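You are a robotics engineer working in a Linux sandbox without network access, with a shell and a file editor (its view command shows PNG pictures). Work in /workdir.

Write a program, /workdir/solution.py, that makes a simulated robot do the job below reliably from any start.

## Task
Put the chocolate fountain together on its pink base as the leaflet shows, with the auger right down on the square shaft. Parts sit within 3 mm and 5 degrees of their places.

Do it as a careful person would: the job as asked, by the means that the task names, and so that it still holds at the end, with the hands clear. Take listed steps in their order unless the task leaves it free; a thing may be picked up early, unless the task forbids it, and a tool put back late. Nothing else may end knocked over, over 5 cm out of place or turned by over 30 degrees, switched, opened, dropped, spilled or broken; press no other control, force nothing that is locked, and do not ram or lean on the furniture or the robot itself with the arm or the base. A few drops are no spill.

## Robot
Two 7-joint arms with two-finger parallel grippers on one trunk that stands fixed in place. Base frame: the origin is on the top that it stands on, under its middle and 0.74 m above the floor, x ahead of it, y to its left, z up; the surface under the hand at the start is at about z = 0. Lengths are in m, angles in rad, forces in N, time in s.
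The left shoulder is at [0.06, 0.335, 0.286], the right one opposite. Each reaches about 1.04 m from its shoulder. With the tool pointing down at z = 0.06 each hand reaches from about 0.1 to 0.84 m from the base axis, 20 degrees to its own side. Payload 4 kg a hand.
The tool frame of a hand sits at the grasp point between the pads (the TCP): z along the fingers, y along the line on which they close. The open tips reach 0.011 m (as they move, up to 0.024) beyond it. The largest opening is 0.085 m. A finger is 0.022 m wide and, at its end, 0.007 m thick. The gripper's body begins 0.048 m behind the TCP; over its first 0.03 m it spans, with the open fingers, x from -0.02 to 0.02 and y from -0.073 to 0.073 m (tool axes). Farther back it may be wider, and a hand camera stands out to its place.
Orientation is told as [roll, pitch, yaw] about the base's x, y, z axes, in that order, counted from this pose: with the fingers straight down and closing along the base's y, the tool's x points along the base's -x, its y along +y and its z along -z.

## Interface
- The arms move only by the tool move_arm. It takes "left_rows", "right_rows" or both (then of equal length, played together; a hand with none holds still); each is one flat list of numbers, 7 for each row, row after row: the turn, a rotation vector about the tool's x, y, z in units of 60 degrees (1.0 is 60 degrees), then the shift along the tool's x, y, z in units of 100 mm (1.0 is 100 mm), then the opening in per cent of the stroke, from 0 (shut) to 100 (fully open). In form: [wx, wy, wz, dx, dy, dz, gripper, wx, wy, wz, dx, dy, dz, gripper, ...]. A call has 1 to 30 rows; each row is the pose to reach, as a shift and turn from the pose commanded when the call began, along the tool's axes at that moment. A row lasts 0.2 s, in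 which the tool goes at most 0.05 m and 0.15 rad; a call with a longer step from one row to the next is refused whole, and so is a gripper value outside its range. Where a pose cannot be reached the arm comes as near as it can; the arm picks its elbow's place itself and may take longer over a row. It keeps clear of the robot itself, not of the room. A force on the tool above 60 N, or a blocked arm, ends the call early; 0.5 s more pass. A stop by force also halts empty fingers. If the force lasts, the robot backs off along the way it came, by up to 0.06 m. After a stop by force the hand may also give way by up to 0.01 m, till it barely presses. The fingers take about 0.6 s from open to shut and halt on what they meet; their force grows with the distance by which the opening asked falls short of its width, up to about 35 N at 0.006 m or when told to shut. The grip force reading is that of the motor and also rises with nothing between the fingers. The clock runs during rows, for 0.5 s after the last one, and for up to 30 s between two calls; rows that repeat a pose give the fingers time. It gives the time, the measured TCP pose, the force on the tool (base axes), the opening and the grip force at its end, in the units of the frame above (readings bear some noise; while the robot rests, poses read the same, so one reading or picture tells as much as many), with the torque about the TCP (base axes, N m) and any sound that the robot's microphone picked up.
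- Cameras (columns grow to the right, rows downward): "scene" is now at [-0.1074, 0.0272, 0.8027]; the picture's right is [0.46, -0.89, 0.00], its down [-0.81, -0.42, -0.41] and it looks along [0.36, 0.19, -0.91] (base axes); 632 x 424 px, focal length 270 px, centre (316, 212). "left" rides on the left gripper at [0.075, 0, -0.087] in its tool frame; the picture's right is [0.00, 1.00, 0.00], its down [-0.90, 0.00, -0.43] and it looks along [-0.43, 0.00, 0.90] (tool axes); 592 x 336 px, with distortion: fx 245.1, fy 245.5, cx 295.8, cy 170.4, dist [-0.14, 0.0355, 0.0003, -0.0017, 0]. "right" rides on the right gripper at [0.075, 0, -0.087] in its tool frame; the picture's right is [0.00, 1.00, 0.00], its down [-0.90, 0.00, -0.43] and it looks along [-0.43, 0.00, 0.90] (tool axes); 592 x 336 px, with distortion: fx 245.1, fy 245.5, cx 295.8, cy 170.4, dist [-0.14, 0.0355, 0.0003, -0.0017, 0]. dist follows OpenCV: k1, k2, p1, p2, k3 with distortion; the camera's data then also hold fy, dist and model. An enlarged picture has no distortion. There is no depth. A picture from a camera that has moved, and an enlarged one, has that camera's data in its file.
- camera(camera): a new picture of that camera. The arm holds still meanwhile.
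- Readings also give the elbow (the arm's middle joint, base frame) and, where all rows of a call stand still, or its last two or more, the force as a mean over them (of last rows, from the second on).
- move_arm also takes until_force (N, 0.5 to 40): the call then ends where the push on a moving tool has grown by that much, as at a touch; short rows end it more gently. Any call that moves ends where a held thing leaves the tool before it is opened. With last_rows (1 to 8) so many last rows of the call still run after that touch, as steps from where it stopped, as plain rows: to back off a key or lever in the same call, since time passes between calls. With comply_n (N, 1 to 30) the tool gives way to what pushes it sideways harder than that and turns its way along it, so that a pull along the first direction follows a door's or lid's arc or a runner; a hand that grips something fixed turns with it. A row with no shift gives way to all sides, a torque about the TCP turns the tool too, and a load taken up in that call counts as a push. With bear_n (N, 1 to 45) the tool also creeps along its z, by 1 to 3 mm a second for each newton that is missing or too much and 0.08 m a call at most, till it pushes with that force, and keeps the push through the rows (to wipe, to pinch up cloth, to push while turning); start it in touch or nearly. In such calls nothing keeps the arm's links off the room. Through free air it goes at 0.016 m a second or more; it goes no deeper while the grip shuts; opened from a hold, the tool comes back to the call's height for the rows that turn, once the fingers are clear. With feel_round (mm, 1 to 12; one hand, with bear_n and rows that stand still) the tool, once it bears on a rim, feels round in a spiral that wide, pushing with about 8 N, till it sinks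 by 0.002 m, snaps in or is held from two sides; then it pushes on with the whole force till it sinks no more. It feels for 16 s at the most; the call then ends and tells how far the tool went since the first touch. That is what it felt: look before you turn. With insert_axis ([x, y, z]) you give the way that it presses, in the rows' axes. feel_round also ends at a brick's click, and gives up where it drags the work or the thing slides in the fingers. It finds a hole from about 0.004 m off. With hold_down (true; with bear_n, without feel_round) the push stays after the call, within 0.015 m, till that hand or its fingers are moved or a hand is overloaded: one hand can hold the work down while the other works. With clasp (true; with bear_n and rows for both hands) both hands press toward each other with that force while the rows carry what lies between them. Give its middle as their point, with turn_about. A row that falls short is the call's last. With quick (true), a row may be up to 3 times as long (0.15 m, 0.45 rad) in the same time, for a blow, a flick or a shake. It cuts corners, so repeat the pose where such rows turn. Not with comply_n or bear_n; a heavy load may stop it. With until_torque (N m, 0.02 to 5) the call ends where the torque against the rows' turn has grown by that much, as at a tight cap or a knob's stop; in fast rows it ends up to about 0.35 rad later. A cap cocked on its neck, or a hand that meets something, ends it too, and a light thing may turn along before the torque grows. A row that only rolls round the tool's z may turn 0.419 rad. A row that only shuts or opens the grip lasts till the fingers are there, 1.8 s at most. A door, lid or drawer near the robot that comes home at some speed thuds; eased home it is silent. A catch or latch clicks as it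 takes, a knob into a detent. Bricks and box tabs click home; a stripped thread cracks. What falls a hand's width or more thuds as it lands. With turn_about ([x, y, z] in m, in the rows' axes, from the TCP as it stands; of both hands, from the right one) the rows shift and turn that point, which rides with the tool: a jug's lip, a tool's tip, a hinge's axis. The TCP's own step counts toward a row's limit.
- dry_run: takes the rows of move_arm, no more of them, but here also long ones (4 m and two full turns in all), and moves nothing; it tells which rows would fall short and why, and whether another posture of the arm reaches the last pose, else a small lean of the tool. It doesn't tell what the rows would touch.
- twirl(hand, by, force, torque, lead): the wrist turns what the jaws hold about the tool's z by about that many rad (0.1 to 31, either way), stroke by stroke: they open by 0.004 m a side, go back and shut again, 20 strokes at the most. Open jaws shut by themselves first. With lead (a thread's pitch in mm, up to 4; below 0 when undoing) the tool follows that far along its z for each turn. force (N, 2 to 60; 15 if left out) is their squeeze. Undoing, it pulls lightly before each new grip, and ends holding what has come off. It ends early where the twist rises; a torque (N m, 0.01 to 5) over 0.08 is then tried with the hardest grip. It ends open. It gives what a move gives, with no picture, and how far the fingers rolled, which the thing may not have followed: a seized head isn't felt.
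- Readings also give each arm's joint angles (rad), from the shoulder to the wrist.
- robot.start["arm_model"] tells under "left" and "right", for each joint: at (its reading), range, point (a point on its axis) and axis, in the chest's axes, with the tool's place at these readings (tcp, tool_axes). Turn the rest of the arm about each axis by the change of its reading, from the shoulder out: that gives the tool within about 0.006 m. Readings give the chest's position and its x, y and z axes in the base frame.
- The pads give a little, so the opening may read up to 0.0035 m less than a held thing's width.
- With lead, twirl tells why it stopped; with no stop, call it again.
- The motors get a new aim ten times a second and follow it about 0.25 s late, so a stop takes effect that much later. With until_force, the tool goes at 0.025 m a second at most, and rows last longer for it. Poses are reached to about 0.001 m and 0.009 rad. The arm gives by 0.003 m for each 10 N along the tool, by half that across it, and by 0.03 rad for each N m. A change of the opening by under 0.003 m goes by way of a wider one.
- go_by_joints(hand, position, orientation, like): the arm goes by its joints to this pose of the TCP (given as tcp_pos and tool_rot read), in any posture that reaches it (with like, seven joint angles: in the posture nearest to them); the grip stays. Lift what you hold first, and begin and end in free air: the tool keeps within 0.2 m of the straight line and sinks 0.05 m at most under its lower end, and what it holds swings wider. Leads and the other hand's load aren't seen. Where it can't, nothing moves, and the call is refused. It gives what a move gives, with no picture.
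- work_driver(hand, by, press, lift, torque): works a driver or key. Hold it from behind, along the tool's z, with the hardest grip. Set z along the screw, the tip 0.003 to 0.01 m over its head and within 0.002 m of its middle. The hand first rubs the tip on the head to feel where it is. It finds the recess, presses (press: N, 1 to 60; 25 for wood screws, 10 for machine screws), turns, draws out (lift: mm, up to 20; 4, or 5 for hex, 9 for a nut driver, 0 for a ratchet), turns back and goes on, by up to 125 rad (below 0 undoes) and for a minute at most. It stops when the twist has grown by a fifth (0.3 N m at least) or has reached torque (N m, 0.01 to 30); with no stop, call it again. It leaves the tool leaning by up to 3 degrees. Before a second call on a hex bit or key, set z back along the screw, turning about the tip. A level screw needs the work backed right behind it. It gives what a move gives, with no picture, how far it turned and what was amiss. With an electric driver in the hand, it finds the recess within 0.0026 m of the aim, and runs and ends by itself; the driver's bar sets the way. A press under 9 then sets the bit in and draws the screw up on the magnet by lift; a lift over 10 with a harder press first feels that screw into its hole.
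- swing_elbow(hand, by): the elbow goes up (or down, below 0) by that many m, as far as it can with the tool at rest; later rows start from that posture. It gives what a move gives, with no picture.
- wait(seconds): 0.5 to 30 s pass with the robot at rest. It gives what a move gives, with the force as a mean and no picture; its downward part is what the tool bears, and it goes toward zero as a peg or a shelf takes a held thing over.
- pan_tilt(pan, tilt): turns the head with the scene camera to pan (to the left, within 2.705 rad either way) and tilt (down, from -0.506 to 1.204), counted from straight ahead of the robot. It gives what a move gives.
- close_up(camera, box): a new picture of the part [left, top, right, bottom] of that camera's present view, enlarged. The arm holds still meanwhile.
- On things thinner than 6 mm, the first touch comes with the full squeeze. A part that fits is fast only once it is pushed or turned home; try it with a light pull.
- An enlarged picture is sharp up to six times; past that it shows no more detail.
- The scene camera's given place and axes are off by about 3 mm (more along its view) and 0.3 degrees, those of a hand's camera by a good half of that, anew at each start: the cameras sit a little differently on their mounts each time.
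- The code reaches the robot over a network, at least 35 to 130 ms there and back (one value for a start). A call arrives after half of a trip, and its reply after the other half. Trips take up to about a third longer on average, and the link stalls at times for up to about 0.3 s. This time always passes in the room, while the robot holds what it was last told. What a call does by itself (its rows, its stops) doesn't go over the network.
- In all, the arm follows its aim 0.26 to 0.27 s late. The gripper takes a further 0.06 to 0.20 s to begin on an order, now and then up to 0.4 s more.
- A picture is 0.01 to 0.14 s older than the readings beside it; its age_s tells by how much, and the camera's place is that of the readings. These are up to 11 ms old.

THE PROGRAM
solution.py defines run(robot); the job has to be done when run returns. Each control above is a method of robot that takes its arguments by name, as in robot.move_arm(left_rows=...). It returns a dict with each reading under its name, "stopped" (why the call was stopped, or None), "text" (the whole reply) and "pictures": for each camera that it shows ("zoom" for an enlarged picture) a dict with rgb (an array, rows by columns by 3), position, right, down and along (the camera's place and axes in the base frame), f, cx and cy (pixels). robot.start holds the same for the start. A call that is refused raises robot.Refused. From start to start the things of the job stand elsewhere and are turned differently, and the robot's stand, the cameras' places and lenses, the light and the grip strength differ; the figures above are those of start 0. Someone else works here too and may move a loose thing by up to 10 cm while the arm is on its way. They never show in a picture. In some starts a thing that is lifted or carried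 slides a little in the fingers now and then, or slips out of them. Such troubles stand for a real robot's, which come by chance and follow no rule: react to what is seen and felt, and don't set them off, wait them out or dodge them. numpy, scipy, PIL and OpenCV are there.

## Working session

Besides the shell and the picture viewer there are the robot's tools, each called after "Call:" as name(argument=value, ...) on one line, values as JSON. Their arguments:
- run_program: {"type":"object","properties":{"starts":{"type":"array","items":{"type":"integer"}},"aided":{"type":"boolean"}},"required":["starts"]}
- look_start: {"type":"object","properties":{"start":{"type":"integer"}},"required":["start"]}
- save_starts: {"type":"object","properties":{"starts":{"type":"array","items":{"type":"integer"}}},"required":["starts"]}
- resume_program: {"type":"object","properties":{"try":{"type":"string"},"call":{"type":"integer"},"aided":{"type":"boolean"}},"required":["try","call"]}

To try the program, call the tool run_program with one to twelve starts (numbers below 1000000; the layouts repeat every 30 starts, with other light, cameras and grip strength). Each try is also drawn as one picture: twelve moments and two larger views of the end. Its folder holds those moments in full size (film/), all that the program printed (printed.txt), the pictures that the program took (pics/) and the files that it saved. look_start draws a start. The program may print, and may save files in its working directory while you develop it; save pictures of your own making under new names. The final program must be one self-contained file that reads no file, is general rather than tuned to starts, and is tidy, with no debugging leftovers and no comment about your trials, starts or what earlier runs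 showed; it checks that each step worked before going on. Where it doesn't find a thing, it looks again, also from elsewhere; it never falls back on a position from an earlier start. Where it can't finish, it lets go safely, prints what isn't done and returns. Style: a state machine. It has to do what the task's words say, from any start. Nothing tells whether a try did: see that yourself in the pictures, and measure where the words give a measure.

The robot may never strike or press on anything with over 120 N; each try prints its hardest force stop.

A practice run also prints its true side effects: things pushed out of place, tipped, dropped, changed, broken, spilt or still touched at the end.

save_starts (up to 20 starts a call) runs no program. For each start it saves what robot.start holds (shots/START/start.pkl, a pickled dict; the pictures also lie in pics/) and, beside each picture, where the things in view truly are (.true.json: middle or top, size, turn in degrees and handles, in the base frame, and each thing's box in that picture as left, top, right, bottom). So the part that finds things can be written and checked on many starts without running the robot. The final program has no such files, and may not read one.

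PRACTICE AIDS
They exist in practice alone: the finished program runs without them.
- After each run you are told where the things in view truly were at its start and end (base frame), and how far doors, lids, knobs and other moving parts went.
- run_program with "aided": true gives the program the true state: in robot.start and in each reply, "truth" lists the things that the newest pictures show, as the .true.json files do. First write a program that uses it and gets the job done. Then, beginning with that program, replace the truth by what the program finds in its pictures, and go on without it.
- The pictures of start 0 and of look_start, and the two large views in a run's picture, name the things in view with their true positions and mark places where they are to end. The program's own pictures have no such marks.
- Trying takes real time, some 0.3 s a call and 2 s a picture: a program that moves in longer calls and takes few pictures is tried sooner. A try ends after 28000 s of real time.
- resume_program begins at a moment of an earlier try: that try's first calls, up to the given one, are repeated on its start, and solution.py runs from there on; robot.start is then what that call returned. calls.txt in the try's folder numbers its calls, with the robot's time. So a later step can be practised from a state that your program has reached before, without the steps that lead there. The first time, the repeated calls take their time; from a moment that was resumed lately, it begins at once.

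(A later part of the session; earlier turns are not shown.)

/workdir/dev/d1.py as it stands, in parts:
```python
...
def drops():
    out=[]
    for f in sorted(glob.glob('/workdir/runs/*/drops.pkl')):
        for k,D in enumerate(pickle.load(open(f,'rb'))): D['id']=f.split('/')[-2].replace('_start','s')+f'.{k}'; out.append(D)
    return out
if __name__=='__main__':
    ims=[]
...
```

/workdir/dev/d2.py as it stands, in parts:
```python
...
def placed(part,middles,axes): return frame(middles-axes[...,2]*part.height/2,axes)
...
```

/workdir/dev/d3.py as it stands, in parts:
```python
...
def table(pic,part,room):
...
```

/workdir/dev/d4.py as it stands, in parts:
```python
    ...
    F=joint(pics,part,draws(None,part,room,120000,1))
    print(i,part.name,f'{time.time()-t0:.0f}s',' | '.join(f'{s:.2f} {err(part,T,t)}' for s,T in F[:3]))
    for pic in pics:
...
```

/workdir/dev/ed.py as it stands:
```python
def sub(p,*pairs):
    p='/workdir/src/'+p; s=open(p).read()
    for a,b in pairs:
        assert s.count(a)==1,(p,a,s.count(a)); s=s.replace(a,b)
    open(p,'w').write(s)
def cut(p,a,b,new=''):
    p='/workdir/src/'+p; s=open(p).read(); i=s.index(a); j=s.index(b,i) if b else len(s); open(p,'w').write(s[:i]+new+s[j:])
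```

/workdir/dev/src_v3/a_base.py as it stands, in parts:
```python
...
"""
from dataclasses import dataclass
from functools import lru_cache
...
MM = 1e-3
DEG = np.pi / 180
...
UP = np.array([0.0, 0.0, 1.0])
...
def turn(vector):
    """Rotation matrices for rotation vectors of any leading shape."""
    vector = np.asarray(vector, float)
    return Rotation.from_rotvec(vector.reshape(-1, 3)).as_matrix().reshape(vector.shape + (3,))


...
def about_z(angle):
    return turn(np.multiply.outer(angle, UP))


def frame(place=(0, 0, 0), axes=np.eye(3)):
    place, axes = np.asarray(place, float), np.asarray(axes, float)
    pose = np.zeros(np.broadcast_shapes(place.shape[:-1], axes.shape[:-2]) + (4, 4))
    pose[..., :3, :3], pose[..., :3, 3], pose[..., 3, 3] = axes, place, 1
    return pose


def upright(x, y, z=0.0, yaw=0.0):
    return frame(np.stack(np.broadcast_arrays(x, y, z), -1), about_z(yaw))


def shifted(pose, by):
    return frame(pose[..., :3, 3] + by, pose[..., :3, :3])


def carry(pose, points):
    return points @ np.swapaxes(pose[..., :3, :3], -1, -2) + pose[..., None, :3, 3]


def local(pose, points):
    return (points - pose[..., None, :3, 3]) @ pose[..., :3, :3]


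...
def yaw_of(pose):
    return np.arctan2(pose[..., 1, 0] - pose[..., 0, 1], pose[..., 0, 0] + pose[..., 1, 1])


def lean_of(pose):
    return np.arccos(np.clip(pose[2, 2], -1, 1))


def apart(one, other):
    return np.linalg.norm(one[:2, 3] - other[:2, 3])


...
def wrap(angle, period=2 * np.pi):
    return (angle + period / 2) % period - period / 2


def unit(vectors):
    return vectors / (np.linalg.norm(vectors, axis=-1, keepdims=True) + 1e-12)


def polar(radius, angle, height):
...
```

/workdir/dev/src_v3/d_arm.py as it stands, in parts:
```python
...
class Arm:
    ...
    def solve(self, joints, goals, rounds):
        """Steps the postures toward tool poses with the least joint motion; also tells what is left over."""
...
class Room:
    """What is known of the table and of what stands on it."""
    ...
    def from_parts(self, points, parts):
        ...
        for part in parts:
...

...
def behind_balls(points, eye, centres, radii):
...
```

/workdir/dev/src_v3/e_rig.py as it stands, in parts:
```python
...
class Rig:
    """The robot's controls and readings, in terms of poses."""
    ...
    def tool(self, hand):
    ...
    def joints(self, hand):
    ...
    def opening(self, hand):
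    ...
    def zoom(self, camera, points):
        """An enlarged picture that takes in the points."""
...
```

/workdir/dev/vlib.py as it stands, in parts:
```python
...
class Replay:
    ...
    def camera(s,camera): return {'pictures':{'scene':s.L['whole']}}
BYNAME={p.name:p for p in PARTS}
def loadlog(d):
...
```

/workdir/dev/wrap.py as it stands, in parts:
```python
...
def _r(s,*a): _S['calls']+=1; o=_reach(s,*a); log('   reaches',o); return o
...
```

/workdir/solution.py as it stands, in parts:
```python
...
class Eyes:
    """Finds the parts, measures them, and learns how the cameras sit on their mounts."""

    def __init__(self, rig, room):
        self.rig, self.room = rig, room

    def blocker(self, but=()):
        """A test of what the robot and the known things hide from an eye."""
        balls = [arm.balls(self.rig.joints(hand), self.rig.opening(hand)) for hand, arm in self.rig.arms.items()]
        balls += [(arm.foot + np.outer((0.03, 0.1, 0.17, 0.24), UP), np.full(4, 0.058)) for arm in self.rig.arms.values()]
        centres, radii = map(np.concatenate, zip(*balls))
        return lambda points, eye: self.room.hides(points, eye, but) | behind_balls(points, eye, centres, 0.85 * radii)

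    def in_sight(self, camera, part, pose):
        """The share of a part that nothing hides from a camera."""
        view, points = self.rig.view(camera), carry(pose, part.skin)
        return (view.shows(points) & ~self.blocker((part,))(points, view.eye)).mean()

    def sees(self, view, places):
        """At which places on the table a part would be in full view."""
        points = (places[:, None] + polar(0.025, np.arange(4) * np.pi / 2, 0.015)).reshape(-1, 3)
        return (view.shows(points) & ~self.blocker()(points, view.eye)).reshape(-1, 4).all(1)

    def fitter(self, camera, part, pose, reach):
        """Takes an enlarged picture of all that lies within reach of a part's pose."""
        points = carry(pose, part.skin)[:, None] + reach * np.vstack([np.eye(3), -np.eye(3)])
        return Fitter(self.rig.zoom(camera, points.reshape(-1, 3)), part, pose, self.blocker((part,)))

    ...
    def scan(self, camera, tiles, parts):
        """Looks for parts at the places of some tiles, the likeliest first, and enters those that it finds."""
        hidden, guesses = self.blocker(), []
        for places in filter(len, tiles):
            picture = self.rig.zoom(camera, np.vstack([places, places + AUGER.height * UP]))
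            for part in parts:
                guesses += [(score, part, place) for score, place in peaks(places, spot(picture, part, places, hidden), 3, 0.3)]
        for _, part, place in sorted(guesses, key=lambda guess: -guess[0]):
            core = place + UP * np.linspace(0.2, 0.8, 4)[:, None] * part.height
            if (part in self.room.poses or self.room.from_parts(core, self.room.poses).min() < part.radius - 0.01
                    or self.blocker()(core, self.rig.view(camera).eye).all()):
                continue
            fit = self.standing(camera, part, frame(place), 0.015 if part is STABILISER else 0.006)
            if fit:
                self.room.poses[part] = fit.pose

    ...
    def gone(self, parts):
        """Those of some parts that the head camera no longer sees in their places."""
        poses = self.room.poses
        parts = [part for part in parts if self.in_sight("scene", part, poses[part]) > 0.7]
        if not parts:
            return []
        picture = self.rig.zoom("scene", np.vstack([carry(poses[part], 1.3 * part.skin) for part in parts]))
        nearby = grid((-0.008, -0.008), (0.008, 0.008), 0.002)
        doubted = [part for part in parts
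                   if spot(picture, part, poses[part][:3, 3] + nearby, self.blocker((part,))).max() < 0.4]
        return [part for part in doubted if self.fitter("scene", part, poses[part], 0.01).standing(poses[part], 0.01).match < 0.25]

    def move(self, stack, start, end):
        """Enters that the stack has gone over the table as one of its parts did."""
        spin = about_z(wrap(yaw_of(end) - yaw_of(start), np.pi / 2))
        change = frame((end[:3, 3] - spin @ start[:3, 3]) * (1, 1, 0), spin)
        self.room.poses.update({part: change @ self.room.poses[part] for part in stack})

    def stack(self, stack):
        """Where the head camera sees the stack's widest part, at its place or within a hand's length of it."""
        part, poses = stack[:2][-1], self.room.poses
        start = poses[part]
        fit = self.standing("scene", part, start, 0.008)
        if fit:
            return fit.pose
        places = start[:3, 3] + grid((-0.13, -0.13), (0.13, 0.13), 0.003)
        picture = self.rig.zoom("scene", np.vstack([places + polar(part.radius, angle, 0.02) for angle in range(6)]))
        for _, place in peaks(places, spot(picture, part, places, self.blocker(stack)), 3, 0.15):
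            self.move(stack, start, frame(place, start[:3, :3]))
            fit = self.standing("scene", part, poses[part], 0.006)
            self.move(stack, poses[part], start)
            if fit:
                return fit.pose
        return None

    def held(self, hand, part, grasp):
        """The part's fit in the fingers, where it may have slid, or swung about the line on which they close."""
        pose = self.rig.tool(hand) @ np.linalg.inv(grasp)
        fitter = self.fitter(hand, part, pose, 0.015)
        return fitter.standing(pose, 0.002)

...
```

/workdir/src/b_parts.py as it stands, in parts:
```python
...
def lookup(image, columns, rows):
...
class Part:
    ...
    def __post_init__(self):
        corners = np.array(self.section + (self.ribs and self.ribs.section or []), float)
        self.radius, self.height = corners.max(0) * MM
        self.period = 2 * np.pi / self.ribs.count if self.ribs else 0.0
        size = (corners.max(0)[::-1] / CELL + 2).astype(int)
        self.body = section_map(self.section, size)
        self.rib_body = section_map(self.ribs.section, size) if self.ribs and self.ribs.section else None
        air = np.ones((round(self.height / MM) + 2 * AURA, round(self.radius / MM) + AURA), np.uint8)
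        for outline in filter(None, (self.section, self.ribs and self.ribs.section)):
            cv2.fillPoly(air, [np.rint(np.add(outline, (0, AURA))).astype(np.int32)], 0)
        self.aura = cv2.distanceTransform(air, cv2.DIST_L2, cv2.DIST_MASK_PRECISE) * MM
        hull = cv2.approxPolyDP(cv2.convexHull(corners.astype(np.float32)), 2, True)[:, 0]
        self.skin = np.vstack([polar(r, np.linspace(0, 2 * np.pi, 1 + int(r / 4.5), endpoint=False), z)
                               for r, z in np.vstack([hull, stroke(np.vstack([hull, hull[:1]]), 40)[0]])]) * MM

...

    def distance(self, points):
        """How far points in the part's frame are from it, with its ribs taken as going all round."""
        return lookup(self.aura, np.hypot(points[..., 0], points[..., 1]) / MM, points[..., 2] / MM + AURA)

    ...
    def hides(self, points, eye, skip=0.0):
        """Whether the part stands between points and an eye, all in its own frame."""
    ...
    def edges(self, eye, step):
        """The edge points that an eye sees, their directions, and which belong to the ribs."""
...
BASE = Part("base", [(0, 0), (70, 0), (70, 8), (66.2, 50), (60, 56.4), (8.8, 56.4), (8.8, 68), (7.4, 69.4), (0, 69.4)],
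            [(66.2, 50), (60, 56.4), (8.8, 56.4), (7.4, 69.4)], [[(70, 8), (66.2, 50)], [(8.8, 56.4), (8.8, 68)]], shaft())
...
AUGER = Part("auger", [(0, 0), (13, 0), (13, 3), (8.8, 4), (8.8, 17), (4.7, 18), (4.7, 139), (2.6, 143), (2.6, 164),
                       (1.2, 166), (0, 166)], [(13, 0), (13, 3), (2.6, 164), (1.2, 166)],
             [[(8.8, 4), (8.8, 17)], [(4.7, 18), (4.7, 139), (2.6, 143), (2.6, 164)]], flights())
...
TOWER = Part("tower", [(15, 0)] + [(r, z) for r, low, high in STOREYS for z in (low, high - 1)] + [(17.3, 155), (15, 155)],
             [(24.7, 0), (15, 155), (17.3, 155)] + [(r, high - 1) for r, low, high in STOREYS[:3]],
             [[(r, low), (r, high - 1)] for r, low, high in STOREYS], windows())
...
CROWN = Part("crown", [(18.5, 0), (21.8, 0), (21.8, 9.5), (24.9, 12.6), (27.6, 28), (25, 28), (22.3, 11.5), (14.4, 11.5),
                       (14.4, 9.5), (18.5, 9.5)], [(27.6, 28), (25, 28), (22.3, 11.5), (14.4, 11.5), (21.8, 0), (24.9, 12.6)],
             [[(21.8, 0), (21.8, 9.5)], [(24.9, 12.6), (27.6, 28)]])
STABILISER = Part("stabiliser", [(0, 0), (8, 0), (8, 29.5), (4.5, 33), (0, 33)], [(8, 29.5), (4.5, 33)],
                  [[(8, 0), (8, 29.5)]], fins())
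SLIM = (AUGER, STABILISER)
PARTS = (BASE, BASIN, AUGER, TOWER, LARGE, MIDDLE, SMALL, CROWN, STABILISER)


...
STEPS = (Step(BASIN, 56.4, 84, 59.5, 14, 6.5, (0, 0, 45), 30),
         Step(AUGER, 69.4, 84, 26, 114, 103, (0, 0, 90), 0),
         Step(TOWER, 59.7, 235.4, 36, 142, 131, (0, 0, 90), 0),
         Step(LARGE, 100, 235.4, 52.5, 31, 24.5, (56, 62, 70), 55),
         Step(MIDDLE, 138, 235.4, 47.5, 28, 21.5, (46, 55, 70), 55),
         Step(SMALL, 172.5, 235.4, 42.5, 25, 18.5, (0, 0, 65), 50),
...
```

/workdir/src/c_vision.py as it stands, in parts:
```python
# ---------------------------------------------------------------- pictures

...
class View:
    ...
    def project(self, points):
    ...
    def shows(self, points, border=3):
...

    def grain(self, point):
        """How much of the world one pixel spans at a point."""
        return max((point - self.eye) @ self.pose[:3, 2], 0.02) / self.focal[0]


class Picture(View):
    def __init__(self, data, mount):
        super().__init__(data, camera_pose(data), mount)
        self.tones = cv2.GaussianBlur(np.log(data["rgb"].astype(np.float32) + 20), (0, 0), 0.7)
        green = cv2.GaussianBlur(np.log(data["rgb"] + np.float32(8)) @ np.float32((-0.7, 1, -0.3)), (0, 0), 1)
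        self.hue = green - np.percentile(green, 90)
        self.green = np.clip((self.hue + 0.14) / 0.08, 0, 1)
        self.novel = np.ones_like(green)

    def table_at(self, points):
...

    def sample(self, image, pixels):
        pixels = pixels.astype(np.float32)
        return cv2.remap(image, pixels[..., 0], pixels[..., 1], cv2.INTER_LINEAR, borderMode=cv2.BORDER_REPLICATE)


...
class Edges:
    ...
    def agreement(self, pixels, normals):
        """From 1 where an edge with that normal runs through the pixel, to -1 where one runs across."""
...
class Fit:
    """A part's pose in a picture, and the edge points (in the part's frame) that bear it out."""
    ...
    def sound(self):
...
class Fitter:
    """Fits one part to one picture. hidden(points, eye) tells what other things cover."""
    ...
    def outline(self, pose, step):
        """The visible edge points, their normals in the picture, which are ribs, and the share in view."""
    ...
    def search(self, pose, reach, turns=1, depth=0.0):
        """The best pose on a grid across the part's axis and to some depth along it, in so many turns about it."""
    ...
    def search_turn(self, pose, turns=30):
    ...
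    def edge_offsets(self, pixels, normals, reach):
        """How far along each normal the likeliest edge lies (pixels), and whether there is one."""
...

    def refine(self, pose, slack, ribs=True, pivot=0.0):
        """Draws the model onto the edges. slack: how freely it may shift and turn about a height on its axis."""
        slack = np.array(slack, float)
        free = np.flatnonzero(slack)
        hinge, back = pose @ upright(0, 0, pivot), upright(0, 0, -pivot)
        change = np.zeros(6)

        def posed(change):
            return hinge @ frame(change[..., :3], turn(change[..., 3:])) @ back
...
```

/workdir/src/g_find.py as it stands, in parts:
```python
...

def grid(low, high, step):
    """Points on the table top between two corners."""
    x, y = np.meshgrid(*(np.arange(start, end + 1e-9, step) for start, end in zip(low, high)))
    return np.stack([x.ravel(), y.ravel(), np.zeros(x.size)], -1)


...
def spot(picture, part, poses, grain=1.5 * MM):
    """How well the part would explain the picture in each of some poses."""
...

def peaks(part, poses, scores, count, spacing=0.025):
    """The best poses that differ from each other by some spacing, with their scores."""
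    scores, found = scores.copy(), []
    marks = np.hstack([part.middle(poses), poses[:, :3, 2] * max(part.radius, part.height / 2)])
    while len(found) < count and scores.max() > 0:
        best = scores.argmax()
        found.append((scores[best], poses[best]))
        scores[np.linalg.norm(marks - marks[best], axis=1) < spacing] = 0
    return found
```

View /workdir/pics/a.png

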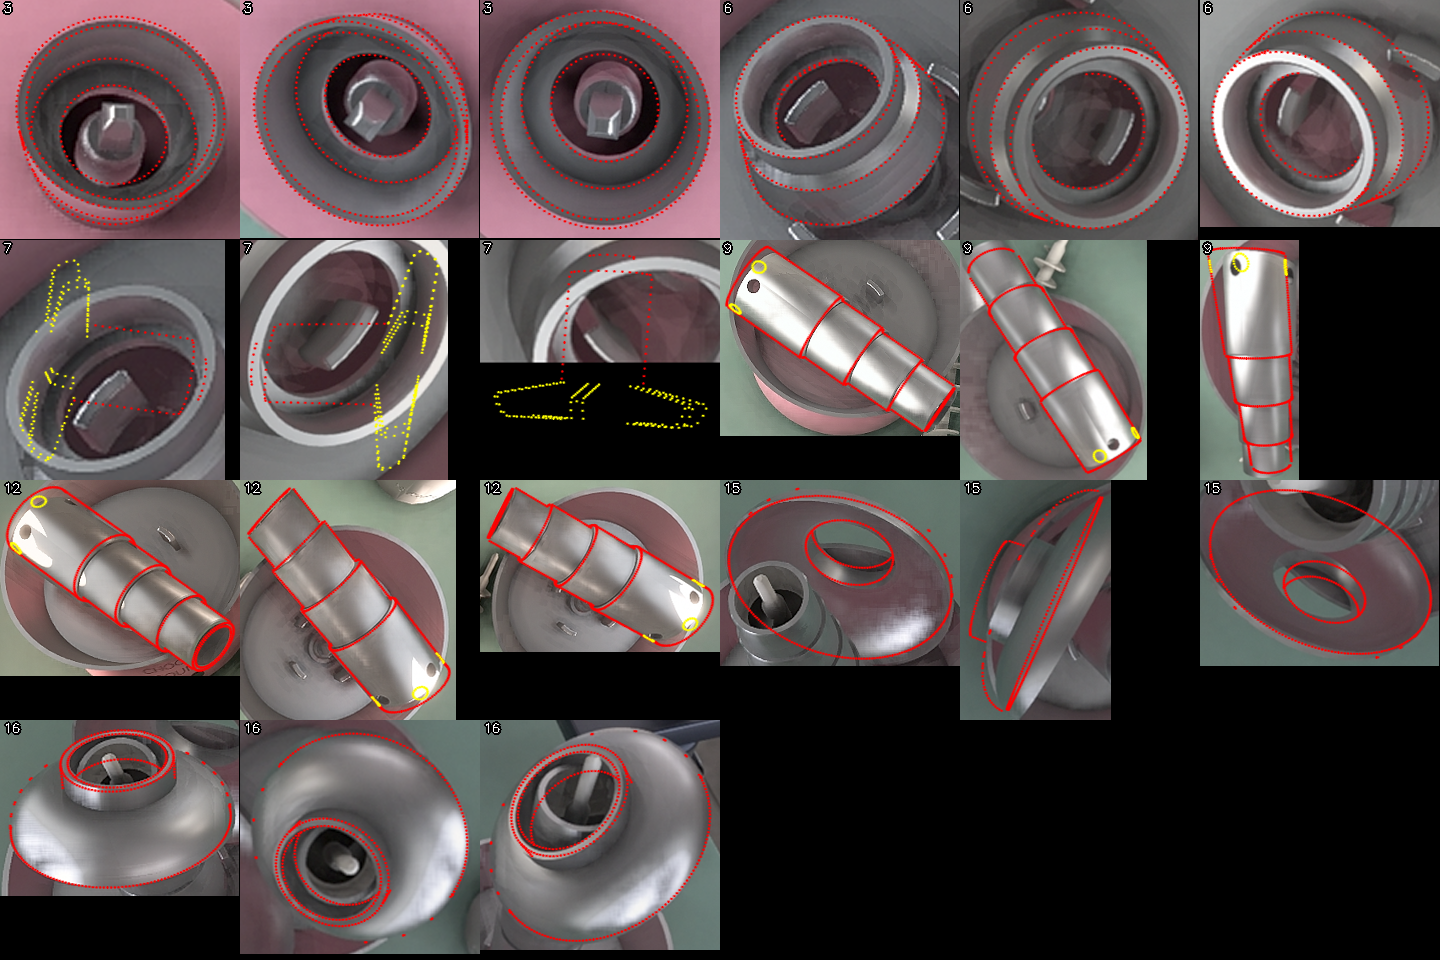

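```bash
cd /workdir/dev && python - <<'E'
from ed import *
cut('c_vision.py','    def refine(self, pose, slack',None,'''    def lay_out(self, pose, ribs):
        self.points, self.normals, self.ribbed, self.cover = self.outline(pose, max(MM, 2 * self.grain))
        self.used = ~self.ribbed | ribs
        return self.used.sum() >= 20

    def pull(self, poses, reach):
        """For each laid-out point at the first pose: the offset of its edge, how the other poses move it, and its reach."""
        reach = max(reach / self.grain, 1.0)
        pixels = self.picture.project(carry(poses, self.points))
        offsets, found = self.edge_offsets(pixels[0], self.normals, reach)
        moves = ((pixels[1:] - pixels[0]) * self.normals).sum(-1).T
        return offsets[found & self.used], moves[found & self.used], np.full((found & self.used).sum(), reach)

    def judge(self, pose):
        pixels = self.picture.project(carry(pose, self.points))
        offsets, found = self.edge_offsets(pixels, self.normals, max(0.3 * MM / self.grain, 1.0))
        good = found & (abs(offsets) < max(0.35 * MM / self.grain, 0.8))
        sure, kept = good * np.clip(self.edges.agreement(pixels, self.normals) * 3, 0, 1), good & self.used
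        return Fit(self.picture, pose, sure[self.used].mean(), self.cover, sure[self.ribbed].sum() / (self.ribbed.sum() + 5),
                   self.points[kept], self.normals[kept], (pixels + offsets[:, None] * self.normals)[kept])

    def standing(self, pose, reach):
        """Fits the part as standing on the plane of the pose, within reach of it."""
        slim = self.part in SLIM
        found = self.search(self.search(pose, reach, 6 if slim else 1), 0.002, 12 if slim else 1, 0.003 * (self.part is not AUGER))
        fit = refine([self], found, (0.01, 0.01, 0.001, 0, 0, 0.5 * slim), slim)
        if fit.sound() and self.part.ribs and not slim:
            ribbed = refine([self], self.search_turn(fit.pose), (0, 0, 0, 0, 0, 0.1), True)
            fit.points = carry(np.linalg.inv(ribbed.pose) @ fit.pose, fit.points)
            fit.pose, fit.rib_match = ribbed.pose, ribbed.rib_match
        if fit.sound():
            sight = carry(fit.pose, fit.points).mean(0) - self.picture.eye
            fit.rise = (fit.pose - pose)[:3, 3] @ pose[:3, 2]
            fit.pose = shifted(fit.pose, -fit.rise * sight * (sight @ pose[:3, 2]) / ((sight @ pose[:3, 2]) ** 2 + 0.02 * sight @ sight))
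        return fit


def refine(fitters, pose, slack, ribs, reaches=(1.2, 1.0, 0.7, 0.5, 0.4, 0.3)):
    """Draws a part's model onto the edges of some pictures. slack: how freely it may shift and turn about its middle."""
    slack, change, half = np.array(slack, float), np.zeros(6), upright(0, 0, fitters[0].part.height / 2)
    free = np.flatnonzero(slack)
    stiffness, nudges = np.diag(slack[free] ** -2.0), np.vstack([np.zeros(6), 1e-5 * np.eye(6)[free]])

    def changed(change):
        return pose @ half @ frame(change[..., :3], turn(change[..., 3:])) @ np.linalg.inv(half)

    for index, reach in enumerate(reaches):
        if index % 3 == 0:
            seeing = [fitter for fitter in fitters if fitter.lay_out(changed(change), ribs)]
            if not seeing:
                return Fit(fitters[0].picture, pose)
        offsets, moves, widths = map(np.concatenate, zip(*(fitter.pull(changed(change + nudges), reach * MM) for fitter in seeing)))
        slopes, step = moves / 1e-5, np.zeros(len(free))
        for _ in range(4):
            weights = 0.25 / (1 + (2 * (offsets - slopes @ step) / widths) ** 2) ** 2
            step = np.linalg.solve(slopes.T * weights @ slopes + stiffness, slopes.T @ (weights * offsets) - stiffness @ change[free])
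        change[free] += step
    fits = [fitter.judge(changed(change)) for fitter in seeing]
    covers = [fit.cover for fit in fits]
    return replace(fits[0], match=np.average([fit.match for fit in fits], weights=covers), cover=sum(covers) / len(fitters))


def tumbled(fitters, pose, shift, swing):
    """Fits a part that may lie anyhow, about so far and by about such an angle from a pose."""
    slim = fitters[0].part in SLIM
    return refine(fitters, pose, (shift, shift, shift, swing, swing, 0.5 * slim), slim, (3, 3, 2.5, 2, 2, 1.5, 1.5, 1.2, 1, 0.7, 0.5, 0.3))


''')
sub('a_base.py',("import dataclass","import dataclass, replace"))
sub('b_parts.py',("""        corners = np.array(self.section + (self.ribs and self.ribs.section or []), float)
""","""        self.corners = corners = np.array(self.section + (self.ribs and self.ribs.section or []), float)
"""),("""        self.period = 2""","""        self.size = max(self.radius, self.height / 2)
        self.period = 2"""),("""    def distance(self, points):
        \"\"\"How far points in the part's""","""    def placed(self, middles, axes):
        return frame(middles - axes[..., 2] * self.height / 2, axes)

    def stature(self, axes):
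        \"\"\"How high the middle is above the lowest point.\"\"\"
        r, z = self.corners.T * MM
        return (np.hypot(axes[..., 2, :1], axes[..., 2, 1:2]) * r - axes[..., 2, 2:] * (z - self.height / 2)).max(-1)

    def distance(self, points):
        \"\"\"How far points in the part's"""))
cut('g_find.py','def peaks(',None,'''def peaks(part, poses, scores, count, spacing):
    """The best poses that differ from each other by some spacing, and their scores."""
    best = np.argsort(-scores)[:5000]
    marks, found = np.hstack([part.middle(poses[best]), poses[best, :3, 2] * part.size]), []
    while len(found) < count and len(best):
        found.append(best[0])
        far = np.linalg.norm(marks - marks[0], axis=1) > spacing
        best, marks = best[far], marks[far]
    return poses[found], scores[found]


def leaning(leans):
    """Axes that lean by these angles, turned at random about the vertical and about themselves."""
    yaws, spins = RANDOM.uniform(0, 2 * np.pi, (2, len(leans)))
    return about_z(yaws) @ turn(np.outer(leans, (0, 1, 0))) @ about_z(spins)


def on_table(picture, part, places, leans):
    """Poses of a part at rest on the table that would cover those places where the picture shows something unknown."""
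    middles = places + UP * min(part.radius, part.height / 2)
    middles = middles[picture.shows(middles, 8)]
    core = middles[:, None] + polar(part.radius * np.linspace(0.2, 0.7, 5), np.arange(5) * 2.4, 0)
    middles = middles[lookup(picture.unknown, *np.moveaxis(picture.project(core), -1, 0)).mean(1) > 0.15]
    if not len(middles):
        return np.zeros((0, 4, 4))
    counts = [min(len(middles) * (1 + int(500 * part.height * np.sin(lean * DEG) ** 2)), 60000) for lean in leans]
    axes = leaning(np.repeat(leans, counts) * DEG)
    middles = np.resize(RANDOM.permutation(middles), (len(axes), 3))
    sights = picture.eye - middles
    return part.placed(middles + sights * ((part.stature(axes) - middles[:, 2]) / sights[:, 2])[:, None], axes)


def on_stack(part, centre, top, count=60000):
    """Random poses of a part that has fallen on the stack."""
    axes = leaning(np.arccos(np.clip(RANDOM.uniform(-1.1, 1.2, count), -1, 1)))
    heights = RANDOM.uniform(STEPS[0].seat * MM, top, count) + part.stature(axes)
    return part.placed(centre + polar(0.1 * RANDOM.random(count) ** 0.7, RANDOM.uniform(0, 2 * np.pi, count), heights), axes)


def scatter(part, poses, count, spread, loose):
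    """Each pose and so many others near it: in any way if the part is loose, else only along the table."""
    poses = np.repeat(poses, count, 0)
    shares = RANDOM.random((len(poses), 1)) ** 0.7 * (np.arange(len(poses)) % count > 0)[:, None]
    shifts, swings, spins = shares * RANDOM.normal(0, spread, (3, len(poses), 3))
    axes = turn(swings / part.size * (loose, loose, 1)) @ poses[:, :3, :3] @ about_z(spins[:, 0] * part.period / 0.012)
    return part.placed(part.middle(poses) + shifts * (1, 1, loose), axes)


def home_in(pictures, part, poses, loose):
    """The few poses, near the given ones, that explain some pictures best, and their scores."""
    for grain, kept in ((3, 80), (2.5, 50), (2, 25), (1.2, 10), (1, 6)):
        poses, scores = peaks(part, poses, np.mean([spot(picture, part, poses, grain * MM) for picture in pictures], 0), kept, 0.012)
        if grain > 1:
            poses = scatter(part, poses, 130, 1.3 * grain * MM, loose)
    return poses, scores


''')
sub('g_find.py',("def grid(","RANDOM = np.random.default_rng(1)\n\n\ndef grid("))
sub('c_vision.py',("        self.novel = np.ones_like(green)\n","        self.novel, self.unknown = np.ones_like(green), 1 - self.green\n"),
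("""    def sample(self, image""","""    def cover(self, *things):
        \"\"\"A mask of the pixels within the outline of some convex things, each given by its points.\"\"\"
        mask = np.zeros(self.green.shape, np.uint8)
        for points in things:
            cv2.fillConvexPoly(mask, cv2.convexHull(np.clip(self.project(points), -9000, 9000).astype(np.int32)), 1)
        return mask

    def sample(self, image"""))
E
cat > /workdir/src/h_eyes.py <<'E'
class Eyes:
    """Finds the parts, measures them, and learns how the cameras sit on their mounts."""

    def __init__(self, rig, room):
        self.rig, self.room = rig, room

    def robot_balls(self):
        balls = [arm.balls(self.rig.joints(hand), self.rig.opening(hand)) for hand, arm in self.rig.arms.items()]
        balls += [(foot + np.outer((0.03, 0.1, 0.17, 0.24), UP), np.full(4, 0.058))
                  for foot in [arm.foot for arm in self.rig.arms.values()] + [0 * UP]]
        return map(np.concatenate, zip(*balls))

    def blocker(self, but=()):
        """A test of what the robot and the known things hide from an eye."""
        centres, radii = self.robot_balls()
        return lambda points, eye: self.room.hides(points, eye, but) | behind_balls(points, eye, centres, 0.85 * radii)

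    def in_sight(self, camera, part, pose):
        """The share of a part that nothing hides from a camera."""
        view, points = self.rig.view(camera), carry(pose, part.skin)
        return (view.shows(points) & ~self.blocker((part,))(points, view.eye)).mean()

    def sees(self, view, places):
        """At which places on the table a part would be in full view."""
        points = (places[:, None] + polar(0.025, np.arange(4) * np.pi / 2, 0.015)).reshape(-1, 3)
        return (view.shows(points) & ~self.blocker()(points, view.eye)).reshape(-1, 4).all(1)

    def explain(self, picture, stack=()):
        """Rules out what is known in a picture. On the stack only its own edges are ruled out."""
        room, grain = self.room, max(picture.eye[2], 0.15) / picture.focal[0]
        skins = {part: carry(pose, part.skin) for part, pose in room.poses.items()}
        skins = {part: skin for part, skin in skins.items() if picture.shows(skin, -100).any()}
        heap = picture.cover(*(skins[part] for part in stack if part in skins))
        known = picture.cover(*(skin for part, skin in skins.items() if part not in stack))
        outside = grid((room.far - 0.8, room.ends[0]), (room.far, room.ends[1]), 0.02)
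        known |= 1 - (picture.cover(outside[picture.shows(outside, -picture.focal[0] / 3)].reshape(-1, 3)) | heap)
        board = carry(room.leaflet, room.LEAFLET)
        known |= picture.cover(board) if picture.faces(board).all() else 0
        for centre, radius in zip(*self.robot_balls()):
            if picture.faces(centre) and picture.shows(centre, -300):
                cv2.circle(known, picture.project(centre).astype(int).tolist(), int(0.9 * radius / picture.grain(centre)), 1, -1)
        lines = np.zeros_like(known)
        for part in stack:
            points = carry(room.poses[part], part.edges(local(room.poses[part], picture.eye)[0], grain)[0])
            points = points[picture.shows(points) & ~room.hides(points, picture.eye, (part,))]
            lines[tuple(np.rint(picture.project(points)).astype(int).T[::-1])] = 1
        known, heap, lines = (cv2.dilate(mask, np.ones((int(width / grain) | 1,) * 2))
                              for mask, width in ((known, 0.006), (heap, 0.006), (lines, 0.003)))
        picture.novel = np.float32(1 - (known | lines))
        picture.unknown = (1 - picture.green) * (1 - (known | heap))
        picture.green[(known | heap) > 0] = 0.5
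        return picture

    def fitter(self, camera, part, pose, reach):
        """Takes an enlarged picture of all that lies within reach of a part's pose."""
        points = carry(pose, part.skin)[:, None] + reach * np.vstack([np.eye(3), -np.eye(3)])
        return Fitter(self.rig.zoom(camera, points.reshape(-1, 3)), part, pose, self.blocker((part,)))

    def standing(self, camera, part, pose, reach):
        fit = self.fitter(camera, part, pose, reach).standing(pose, reach)
        return fit if fit.sound() else None

    def free_places(self, low, high, step):
        places = grid(np.maximum(low, (self.room.far - 0.8, self.room.ends[0])), np.minimum(high, (self.room.far, self.room.ends[1])), step)
        return places[self.room.distance(places + 0.01 * UP) > 0.005]

    def scan(self, camera, tiles, parts, fallen):
        """Looks for parts at the places of some tiles, the likeliest first, and enters those that it finds."""
        guesses = []
        for places in filter(len, tiles):
            picture = self.explain(self.rig.zoom(camera, np.vstack([places, places + AUGER.height * UP])))
            for part in parts:
                poses = on_table(picture, part, places, RESTS.get(part, (0, 180)) if fallen else (0,))
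                if len(poses):
                    found = home_in([picture], part, poses, False) if fallen else peaks(part, poses, spot(picture, part, poses), 3, 0.025)
                    guesses += [(score, part, pose) for pose, score in zip(*found) if score > 0.3]
        guesses.sort(key=lambda guess: -guess[0])
        for _, part, pose in guesses:
            core = carry(pose, UP * np.linspace(0.2, 0.8, 4)[:, None] * part.height)
            if (part in self.room.poses or self.room.from_parts(core, self.room.poses).min() < min(part.radius, part.height / 2) - 0.01
                    or self.blocker()(core, self.rig.view(camera).eye).all()):
                continue
            if fallen:
                fitter = self.fitter(camera, part, pose, 0.025)
                near = [rival for _, kind, rival in guesses if kind is part and np.linalg.norm(part.middle(rival) - part.middle(pose)) < 0.04]
                poses = home_in([fitter.picture], part, scatter(part, np.array(near), 300, 0.004, False), False)[0]
                fit = max((fitter.resting(pose) for pose in poses), key=lambda fit: fit.match)
            else:
                fit = self.standing(camera, part, pose, 0.015 if part is STABILISER else 0.006)
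            if fit and fit.sound() and fit.match > fallen:
                self.room.poses[part] = fit.pose

    def scan_table(self, parts, fallen):
        cuts = np.linspace(*self.room.ends, 4)
        self.scan("scene", [self.free_places((-1, low), (1, high), 0.003) for low, high in zip(cuts, cuts[1:])], parts, fallen)

    def heap(self, camera, stack):
        """A picture of the stack and of what may lie on it, and a test of what is hidden in it."""
        centre = self.room.poses[BASE][:3, 3]
        return self.explain(self.rig.zoom(camera, centre + polar(0.12, np.arange(12) * np.pi / 6, np.resize((0.06, 0.2), 12))), stack), self.blocker()

    def rummage(self, part, views, stack):
        """The best fit of a part as lying on the stack, in views from several sides."""
        centre, top, pool = self.room.poses[BASE][:3, 3], 0.22 if TOWER in stack else 0.1, []
        for picture, _ in views:
            poses = on_stack(part, centre, top)
            poses = scatter(part, peaks(part, poses, spot(picture, part, poses, 3.5 * MM), 100, 0.015)[0], 60, 0.004, True)
            pool.append(shifted(poses, unit(picture.eye - part.middle(poses)) * RANDOM.normal(0, 0.012, (len(poses), 1))))
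        poses = home_in([picture for picture, _ in views], part, np.concatenate(pool), True)[0]
        fitters = [Fitter(picture, part, poses[0], hidden) for picture, hidden in views]
        return max((tumbled(fitters, pose, 0.02, 0.3) for pose in poses), key=lambda fit: fit.match)

    def gone(self, parts):
        """Those of some parts that the head camera no longer sees in their places."""
        poses = self.room.poses
        parts = [part for part in parts if self.in_sight("scene", part, poses[part]) > 0.7]
        if not parts:
            return []
        picture = self.rig.zoom("scene", np.vstack([carry(poses[part], 1.3 * part.skin) for part in parts]))
        nearby = grid((-0.008, -0.008), (0.008, 0.008), 0.002)
        doubted = [part for part in parts if spot(picture, part, shifted(poses[part], nearby)).max() < 0.4]
        return [part for part in doubted if self.fitter("scene", part, poses[part], 0.01).standing(poses[part], 0.01).match < 0.25]

    def move(self, stack, start, end):
        """Enters that the stack has gone over the table as one of its parts did."""
        spin = about_z(wrap(yaw_of(end) - yaw_of(start), np.pi / 2))
        change = frame((end[:3, 3] - spin @ start[:3, 3]) * (1, 1, 0), spin)
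        self.room.poses.update({part: change @ self.room.poses[part] for part in stack})

    def stack(self, stack):
        """Where the head camera sees the stack's widest part, at its place or within a hand's length of it."""
        part, poses = stack[:2][-1], self.room.poses
        start = poses[part]
        fit = self.standing("scene", part, start, 0.008)
        if fit:
            return fit.pose
        tries = shifted(start, grid((-0.13, -0.13), (0.13, 0.13), 0.003))
        picture = self.rig.zoom("scene", np.vstack([tries[:, :3, 3] + polar(part.radius, angle, 0.02) for angle in range(6)]))
        for pose in peaks(part, tries, spot(picture, part, tries), 3, 0.025)[0]:
            self.move(stack, start, pose)
            fit = self.standing("scene", part, poses[part], 0.006)
            self.move(stack, poses[part], start)
            if fit and fit.match > 0.5:
                return fit.pose
        return None

    def held(self, hand, part, grasp):
        """The part's fit in the fingers, where it may have slid, or swung about the line on which they close."""
        pose = self.rig.tool(hand) @ np.linalg.inv(grasp)
        fitter = self.fitter(hand, part, pose, 0.015)
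        return fitter.standing(pose, 0.002)

E
sed -n '/def shift_scene/,$p' src_v3/h_eyes.py >> /workdir/src/h_eyes.py
python - <<'E'
from ed import *
sub('c_vision.py',("""    def grain(self, point):""","""    def faces(self, points):
        return (points - self.eye) @ self.pose[:3, 2] > 0.03

    def grain(self, point):"""),
("""

def refine(fitters""","""
    def resting(self, pose):
        \"\"\"Fits the part as resting on the table, in about the way of the pose.\"\"\"
        if lean_of(pose) < 5 * DEG:
            return self.standing(pose, 0.002)
        fit = tumbled([self], pose, 0.003, 0.02)
        middle = self.part.middle(fit.pose)
        sight = self.picture.eye - middle
        return replace(fit, pose=shifted(fit.pose, sight * (self.part.stature(fit.pose[:3, :3]) - middle[2]) / sight[2]))


def refine(fitters"""),
("for points in things:\n","for points in filter(len, things):\n"))
sub('b_parts.py',("SLIM = (AUGER, STABILISER)\n","SLIM = (AUGER, STABILISER)\nRESTS = {AUGER: (0, 90), TOWER: (0, 91.5, 180), CROWN: (0, 78, 180), STABILISER: (0, 114, 180)}\n"))
E
sh build.sh; cat > d5.py <<'E'
from d1 import *
np.set_printoptions(precision=0)
def err(part,pose,t): return f"d{(part.middle(pose)-t['centre'])*1000} l{lean_of(pose)/DEG:.0f}/{t['tilt']}"
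class Fake:
    def __init__(s,L,es): s.start=L['start']; s.es=es
    def close_up(s,camera,box):
        e=s.es.pop(0) if len(s.es)>1 else s.es[0]; return {'pictures':{'zoom':dict(e['data'],rgb=cv2.imdecode(e['jpg'],1))}}
def setup(D,es,cam):
    L=loadlog(D['id'].split('.')[0].replace('s','_start')); rig=Rig(Fake(L,list(es))); rig.now.update(es[0]['now']); rig.mounts[cam]=es[0]['mount']
    rig.wholes['scene']=dict(D['whole']['data'],rgb=cv2.imdecode(D['whole']['jpg'],1))
    r=Room(); r.leaflet=D['leaflet']; r.ends=D['ends']; r.far=D['far']; r.poses={BYNAME[n]:T for n,T in D['room'].items() if T[0,3]<1.5}
    return Eyes(rig,r)
fits=[]; _r=Fitter.resting
def spy(s,p): f=_r(s,p); fits.append(f); return f
Fitter.resting=spy
if __name__=='__main__':
  DS=drops(); mode=sys.argv[1]
  for i in map(int,sys.argv[2:]):
    D=DS[i]; part=BYNAME[D['part']]; t=D['truth']; stack=tuple(BYNAME[n] for n in D['stack']); t0=time.time()
    if mode=='t':
      for cam,es in (('scene',D['zooms']),(D['hands'][0]['camera'],D['hands'][:1])) if D['hands'] else ():
        E=setup(D,es,cam); fits.clear(); E.scan(cam,[E.free_places((-1,-1),(1,1),.003)],[part],.36); T=E.room.poses.get(part)
        print(i,part.name,cam,f'{time.time()-t0:.0f}s','NONE' if T is None else err(part,T,t),'||',' | '.join(f'{f.match:.2f} {err(part,f.pose,t)}' for f in sorted(fits,key=lambda f:-f.match)[:3]))
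    else:
        views=[]
        for e in [D['zooms'][1]]+D['hands'][1:]:
            cam=e.get('camera','scene'); E=setup(D,[e],cam)
            if i in(9,12): stack=stack[:2]; del E.room.poses[AUGER]
            for p in list(E.room.poses):
                if p not in stack and apart(E.room.poses[p],E.room.poses[BASE])<.1: del E.room.poses[p]
            views.append(E.heap(cam,stack))
        for p in [part]+([] if mode=='s' else [q for q in PARTS[len(stack):] if q is not part]):
            f=E.rummage(p,views,stack); print(i,p.name,f'{time.time()-t0:.0f}s m{f.match:.2f} c{f.cover:.2f}',err(p,f.pose,t) if p is part else '')
E
(python d5.py s 3 6 7 9 12 15 16 > /tmp/s.txt 2>&1 &) ; python d5.py t 0 1 4 5 8 10 11 13 14 17 18 19 20 21 3 9 15; cat /tmp/s.txt
```

```text
0 basin scene 4s d[-1. -1. -0.] l0/0 || 0.78 d[-1. -1. -0.] l0/0 | 0.49 d[16.  2.  1.] l179/0 | 0.29 d[-16.  -9.   2.] l178/0
0 basin left 10s d[-1. -1. -0.] l0/0 || 0.53 d[-1. -1. -0.] l0/0 | 0.39 d[-5.  1. -0.] l0/0 | 0.31 d[ 2. 13.  0.] l180/0
1 auger scene 9s d[16. -5.  1.] l89/90 || 0.44 d[16. -5.  1.] l89/90 | 0.43 d[ 2. -2.  0.] l90/90 | 0.42 d[-0. -1.  1.] l90/90
1 auger left 21s d[-2.  0.  0.] l90/90 || 0.64 d[-2.  0.  0.] l90/90 | 0.56 d[14. -4.  0.] l90/90 | 0.51 d[10. -3.  0.] l90/90
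4 auger scene 5s d[ 1. -1.  0.] l90/90 || 0.60 d[ 1. -1.  0.] l90/90 | 0.46 d[10.  5.  0.] l90/90 | 0.40 d[16.  9.  0.] l90/90
4 auger left 10s d[-0. -0.  0.] l90/90 || 0.65 d[-0. -0.  0.] l90/90 | 0.53 d[12.  8.  0.] l90/90 | 0.52 d[-14. -10.   0.] l90/90
5 tower scene 5s d[ 2. -0. -1.] l91/90 || 0.50 d[ 2. -0. -1.] l91/90 | 0.27 d[-4.  1. -2.] l92/90 | 0.21 d[32. 10. -2.] l92/90
5 tower left 9s d[-0. -0. -2.] l92/90 || 0.63 d[-0. -0. -2.] l92/90 | 0.29 d[ 2. -0. -2.] l91/90 | 0.25 d[ 2. -7. -2.] l91/90
8 auger scene 8s d[ -8. -20.   0.] l90/90 || 0.40 d[ -8. -20.   0.] l90/90 | 0.39 d[-1. -8.  0.] l90/90 | 0.36 d[25. 42.  0.] l90/90
8 auger left 12s d[-0. -1.  0.] l90/90 || 0.55 d[-0. -1.  0.] l90/90 | 0.46 d[2. 1. 1.] l90/90 | 0.43 d[ 8. 14.  0.] l90/90
10 crown scene 3s d[ 1. -0.  0.] l0/0 || 0.62 d[ 1. -0.  0.] l0/0 | 0.32 d[9. 4. 0.] l180/0 | 0.28 d[-0.  2. 11.] l78/0
10 crown left 5s d[-0. -1.  0.] l0/0 || 0.58 d[-0. -1.  0.] l0/0 | 0.41 d[ 3. -3.  0.] l0/0 | 0.38 d[ 0.  0. 11.] l78/0
11 stabiliser scene 4s d[-0. -0.  2.] l114/114 || 0.81 d[-0. -0.  2.] l114/114 | 0.31 d[-12.   1.   2.] l114/114 | 0.20 d[ -2. -11.   2.] l114/114
11 stabiliser right 10s d[1. 0. 2.] l114/114 || 0.63 d[1. 0. 2.] l114/114 | 0.30 d[-2. -3.  2.] l114/114 | 0.27 d[ -8. -11.   2.] l114/114
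13 crown scene 5s d[0. 1. 0.] l180/180 || 0.69 d[0. 1. 0.] l180/180 | 0.39 d[-155. -177.   11.] l78/180 | 0.38 d[-154. -176.   11.] l78/180
13 crown left 10s d[0. 1. 0.] l180/180 || 0.63 d[0. 1. 0.] l180/180 | 0.38 d[ 6. -1. -0.] l0/180 | 0.38 d[ 8. -2. 11.] l78/180
14 stabiliser scene 4s d[ 0.  2. -0.] l0/0 || 0.63 d[ 0.  2. -0.] l0/0 | 0.35 d[ 1.  3. -2.] l114/0 | 0.26 d[-8. -8. -2.] l114/0
14 stabiliser left 14s d[ 1.  1. -1.] l0/0 || 0.36 d[ 1.  1. -1.] l0/0 | 0.35 d[ 1.  1. -1.] l0/0 | 0.34 d[ 0.  2. -1.] l0/0
17 tower scene 7s d[ 0.  0. -1.] l0/0 || 0.53 d[ 0.  0. -1.] l0/0 | 0.28 d[-22. -12.   2.] l0/0 | 0.25 d[22. 13.  2.] l0/0
17 tower left 13s d[ 1.  1. -0.] l0/0 || 0.65 d[ 1.  1. -0.] l0/0 | 0.41 d[22. 12. -0.] l0/0 | 0.37 d[-26. -12.  -0.] l0/0
18 crown scene 3s d[0. 1. 0.] l0/0 || 0.84 d[0. 1. 0.] l0/0 | 0.35 d[7. 6. 0.] l180/0 | 0.28 d[ 5.  2. 11.] l78/0
18 crown left 7s d[-4. -1.  0.] l180/0 || 0.48 d[-4. -1.  0.] l180/0 | 0.45 d[1. 3. 0.] l0/0 | 0.35 d[-0.  3. 11.] l78/0
19 stabiliser scene 5s d[ 1.  1. -1.] l0/0 || 0.58 d[ 1.  1. -1.] l0/0 | 0.26 d[ 4. -3. -2.] l114/0 | 0.23 d[-4.  1. -2.] l114/0
19 stabiliser right 13s NONE || 0.34 d[ 3. -4. -2.] l114/0 | 0.33 d[ 1. -3. -2.] l114/0 | 0.33 d[ 1. -4. -2.] l114/0
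20 crown scene 3s d[-1.  1.  0.] l180/180 || 0.77 d[-1.  1.  0.] l180/180 | 0.41 d[-7. -5. 11.] l78/180 | 0.29 d[-3. -4. -0.] l0/180
20 crown left 6s d[2. 2. 0.] l180/180 || 0.63 d[2. 2. 0.] l180/180 | 0.43 d[ 5.  7. -0.] l0/180 | 0.34 d[-7. -6.  0.] l180/180
21 stabiliser scene 3s d[ 2.  2. -1.] l0/0 || 0.68 d[ 2.  2. -1.] l0/0 | 0.44 d[ 3.  2. -2.] l114/0 | 0.27 d[-5. -4. -2.] l114/0
21 stabiliser left 7s d[ 1.  0. -1.] l0/0 || 0.56 d[ 1.  0. -1.] l0/0 | 0.40 d[-1.  0. -2.] l114/0 | 0.36 d[ 6. -1. -2.] l114/0
3 crown scene 8s NONE || 0.30 d[-48. 111. -45.] l78/0 | 0.30 d[-47. 111. -45.] l77/0 | 0.30 d[-32. 127. -45.] l78/0
3 crown right 11s d[-224. -521.  -45.] l78/0 || 0.47 d[-224. -521.  -45.] l78/0 | 0.40 d[-213. -505.  -45.] l78/0 | 0.32 d[-195. -512.  -45.] l78/0
9 tower scene 4s NONE || 
9 tower right 7s NONE || 
15 large tier scene 1s NONE || 
15 large tier left 3s d[-130. -451.  -93.] l180/111 || 0.38 d[-130. -451.  -93.] l180/111 | 0.33 d[-118. -448.  -93.] l180/111
3 crown 15s m0.63 c0.98 d[-1. -1.  1.] l2/0
6 crown 13s m0.46 c0.98 d[ 0. -1. -0.] l167/167
7 stabiliser 16s m0.28 c1.00 d[ 0. -3.  1.] l114/114
9 tower 14s m0.40 c1.00 d[-0. -1.  1.] l83/83
12 tower 14s m0.47 c1.00 d[ 0.  1. -1.] l83/83
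15 large tier 15s m0.49 c0.89 d[ 1. -1.  2.] l111/111
16 middle tier 19s m0.28 c1.00 d[ 60. -15. -45.] l70/35
```

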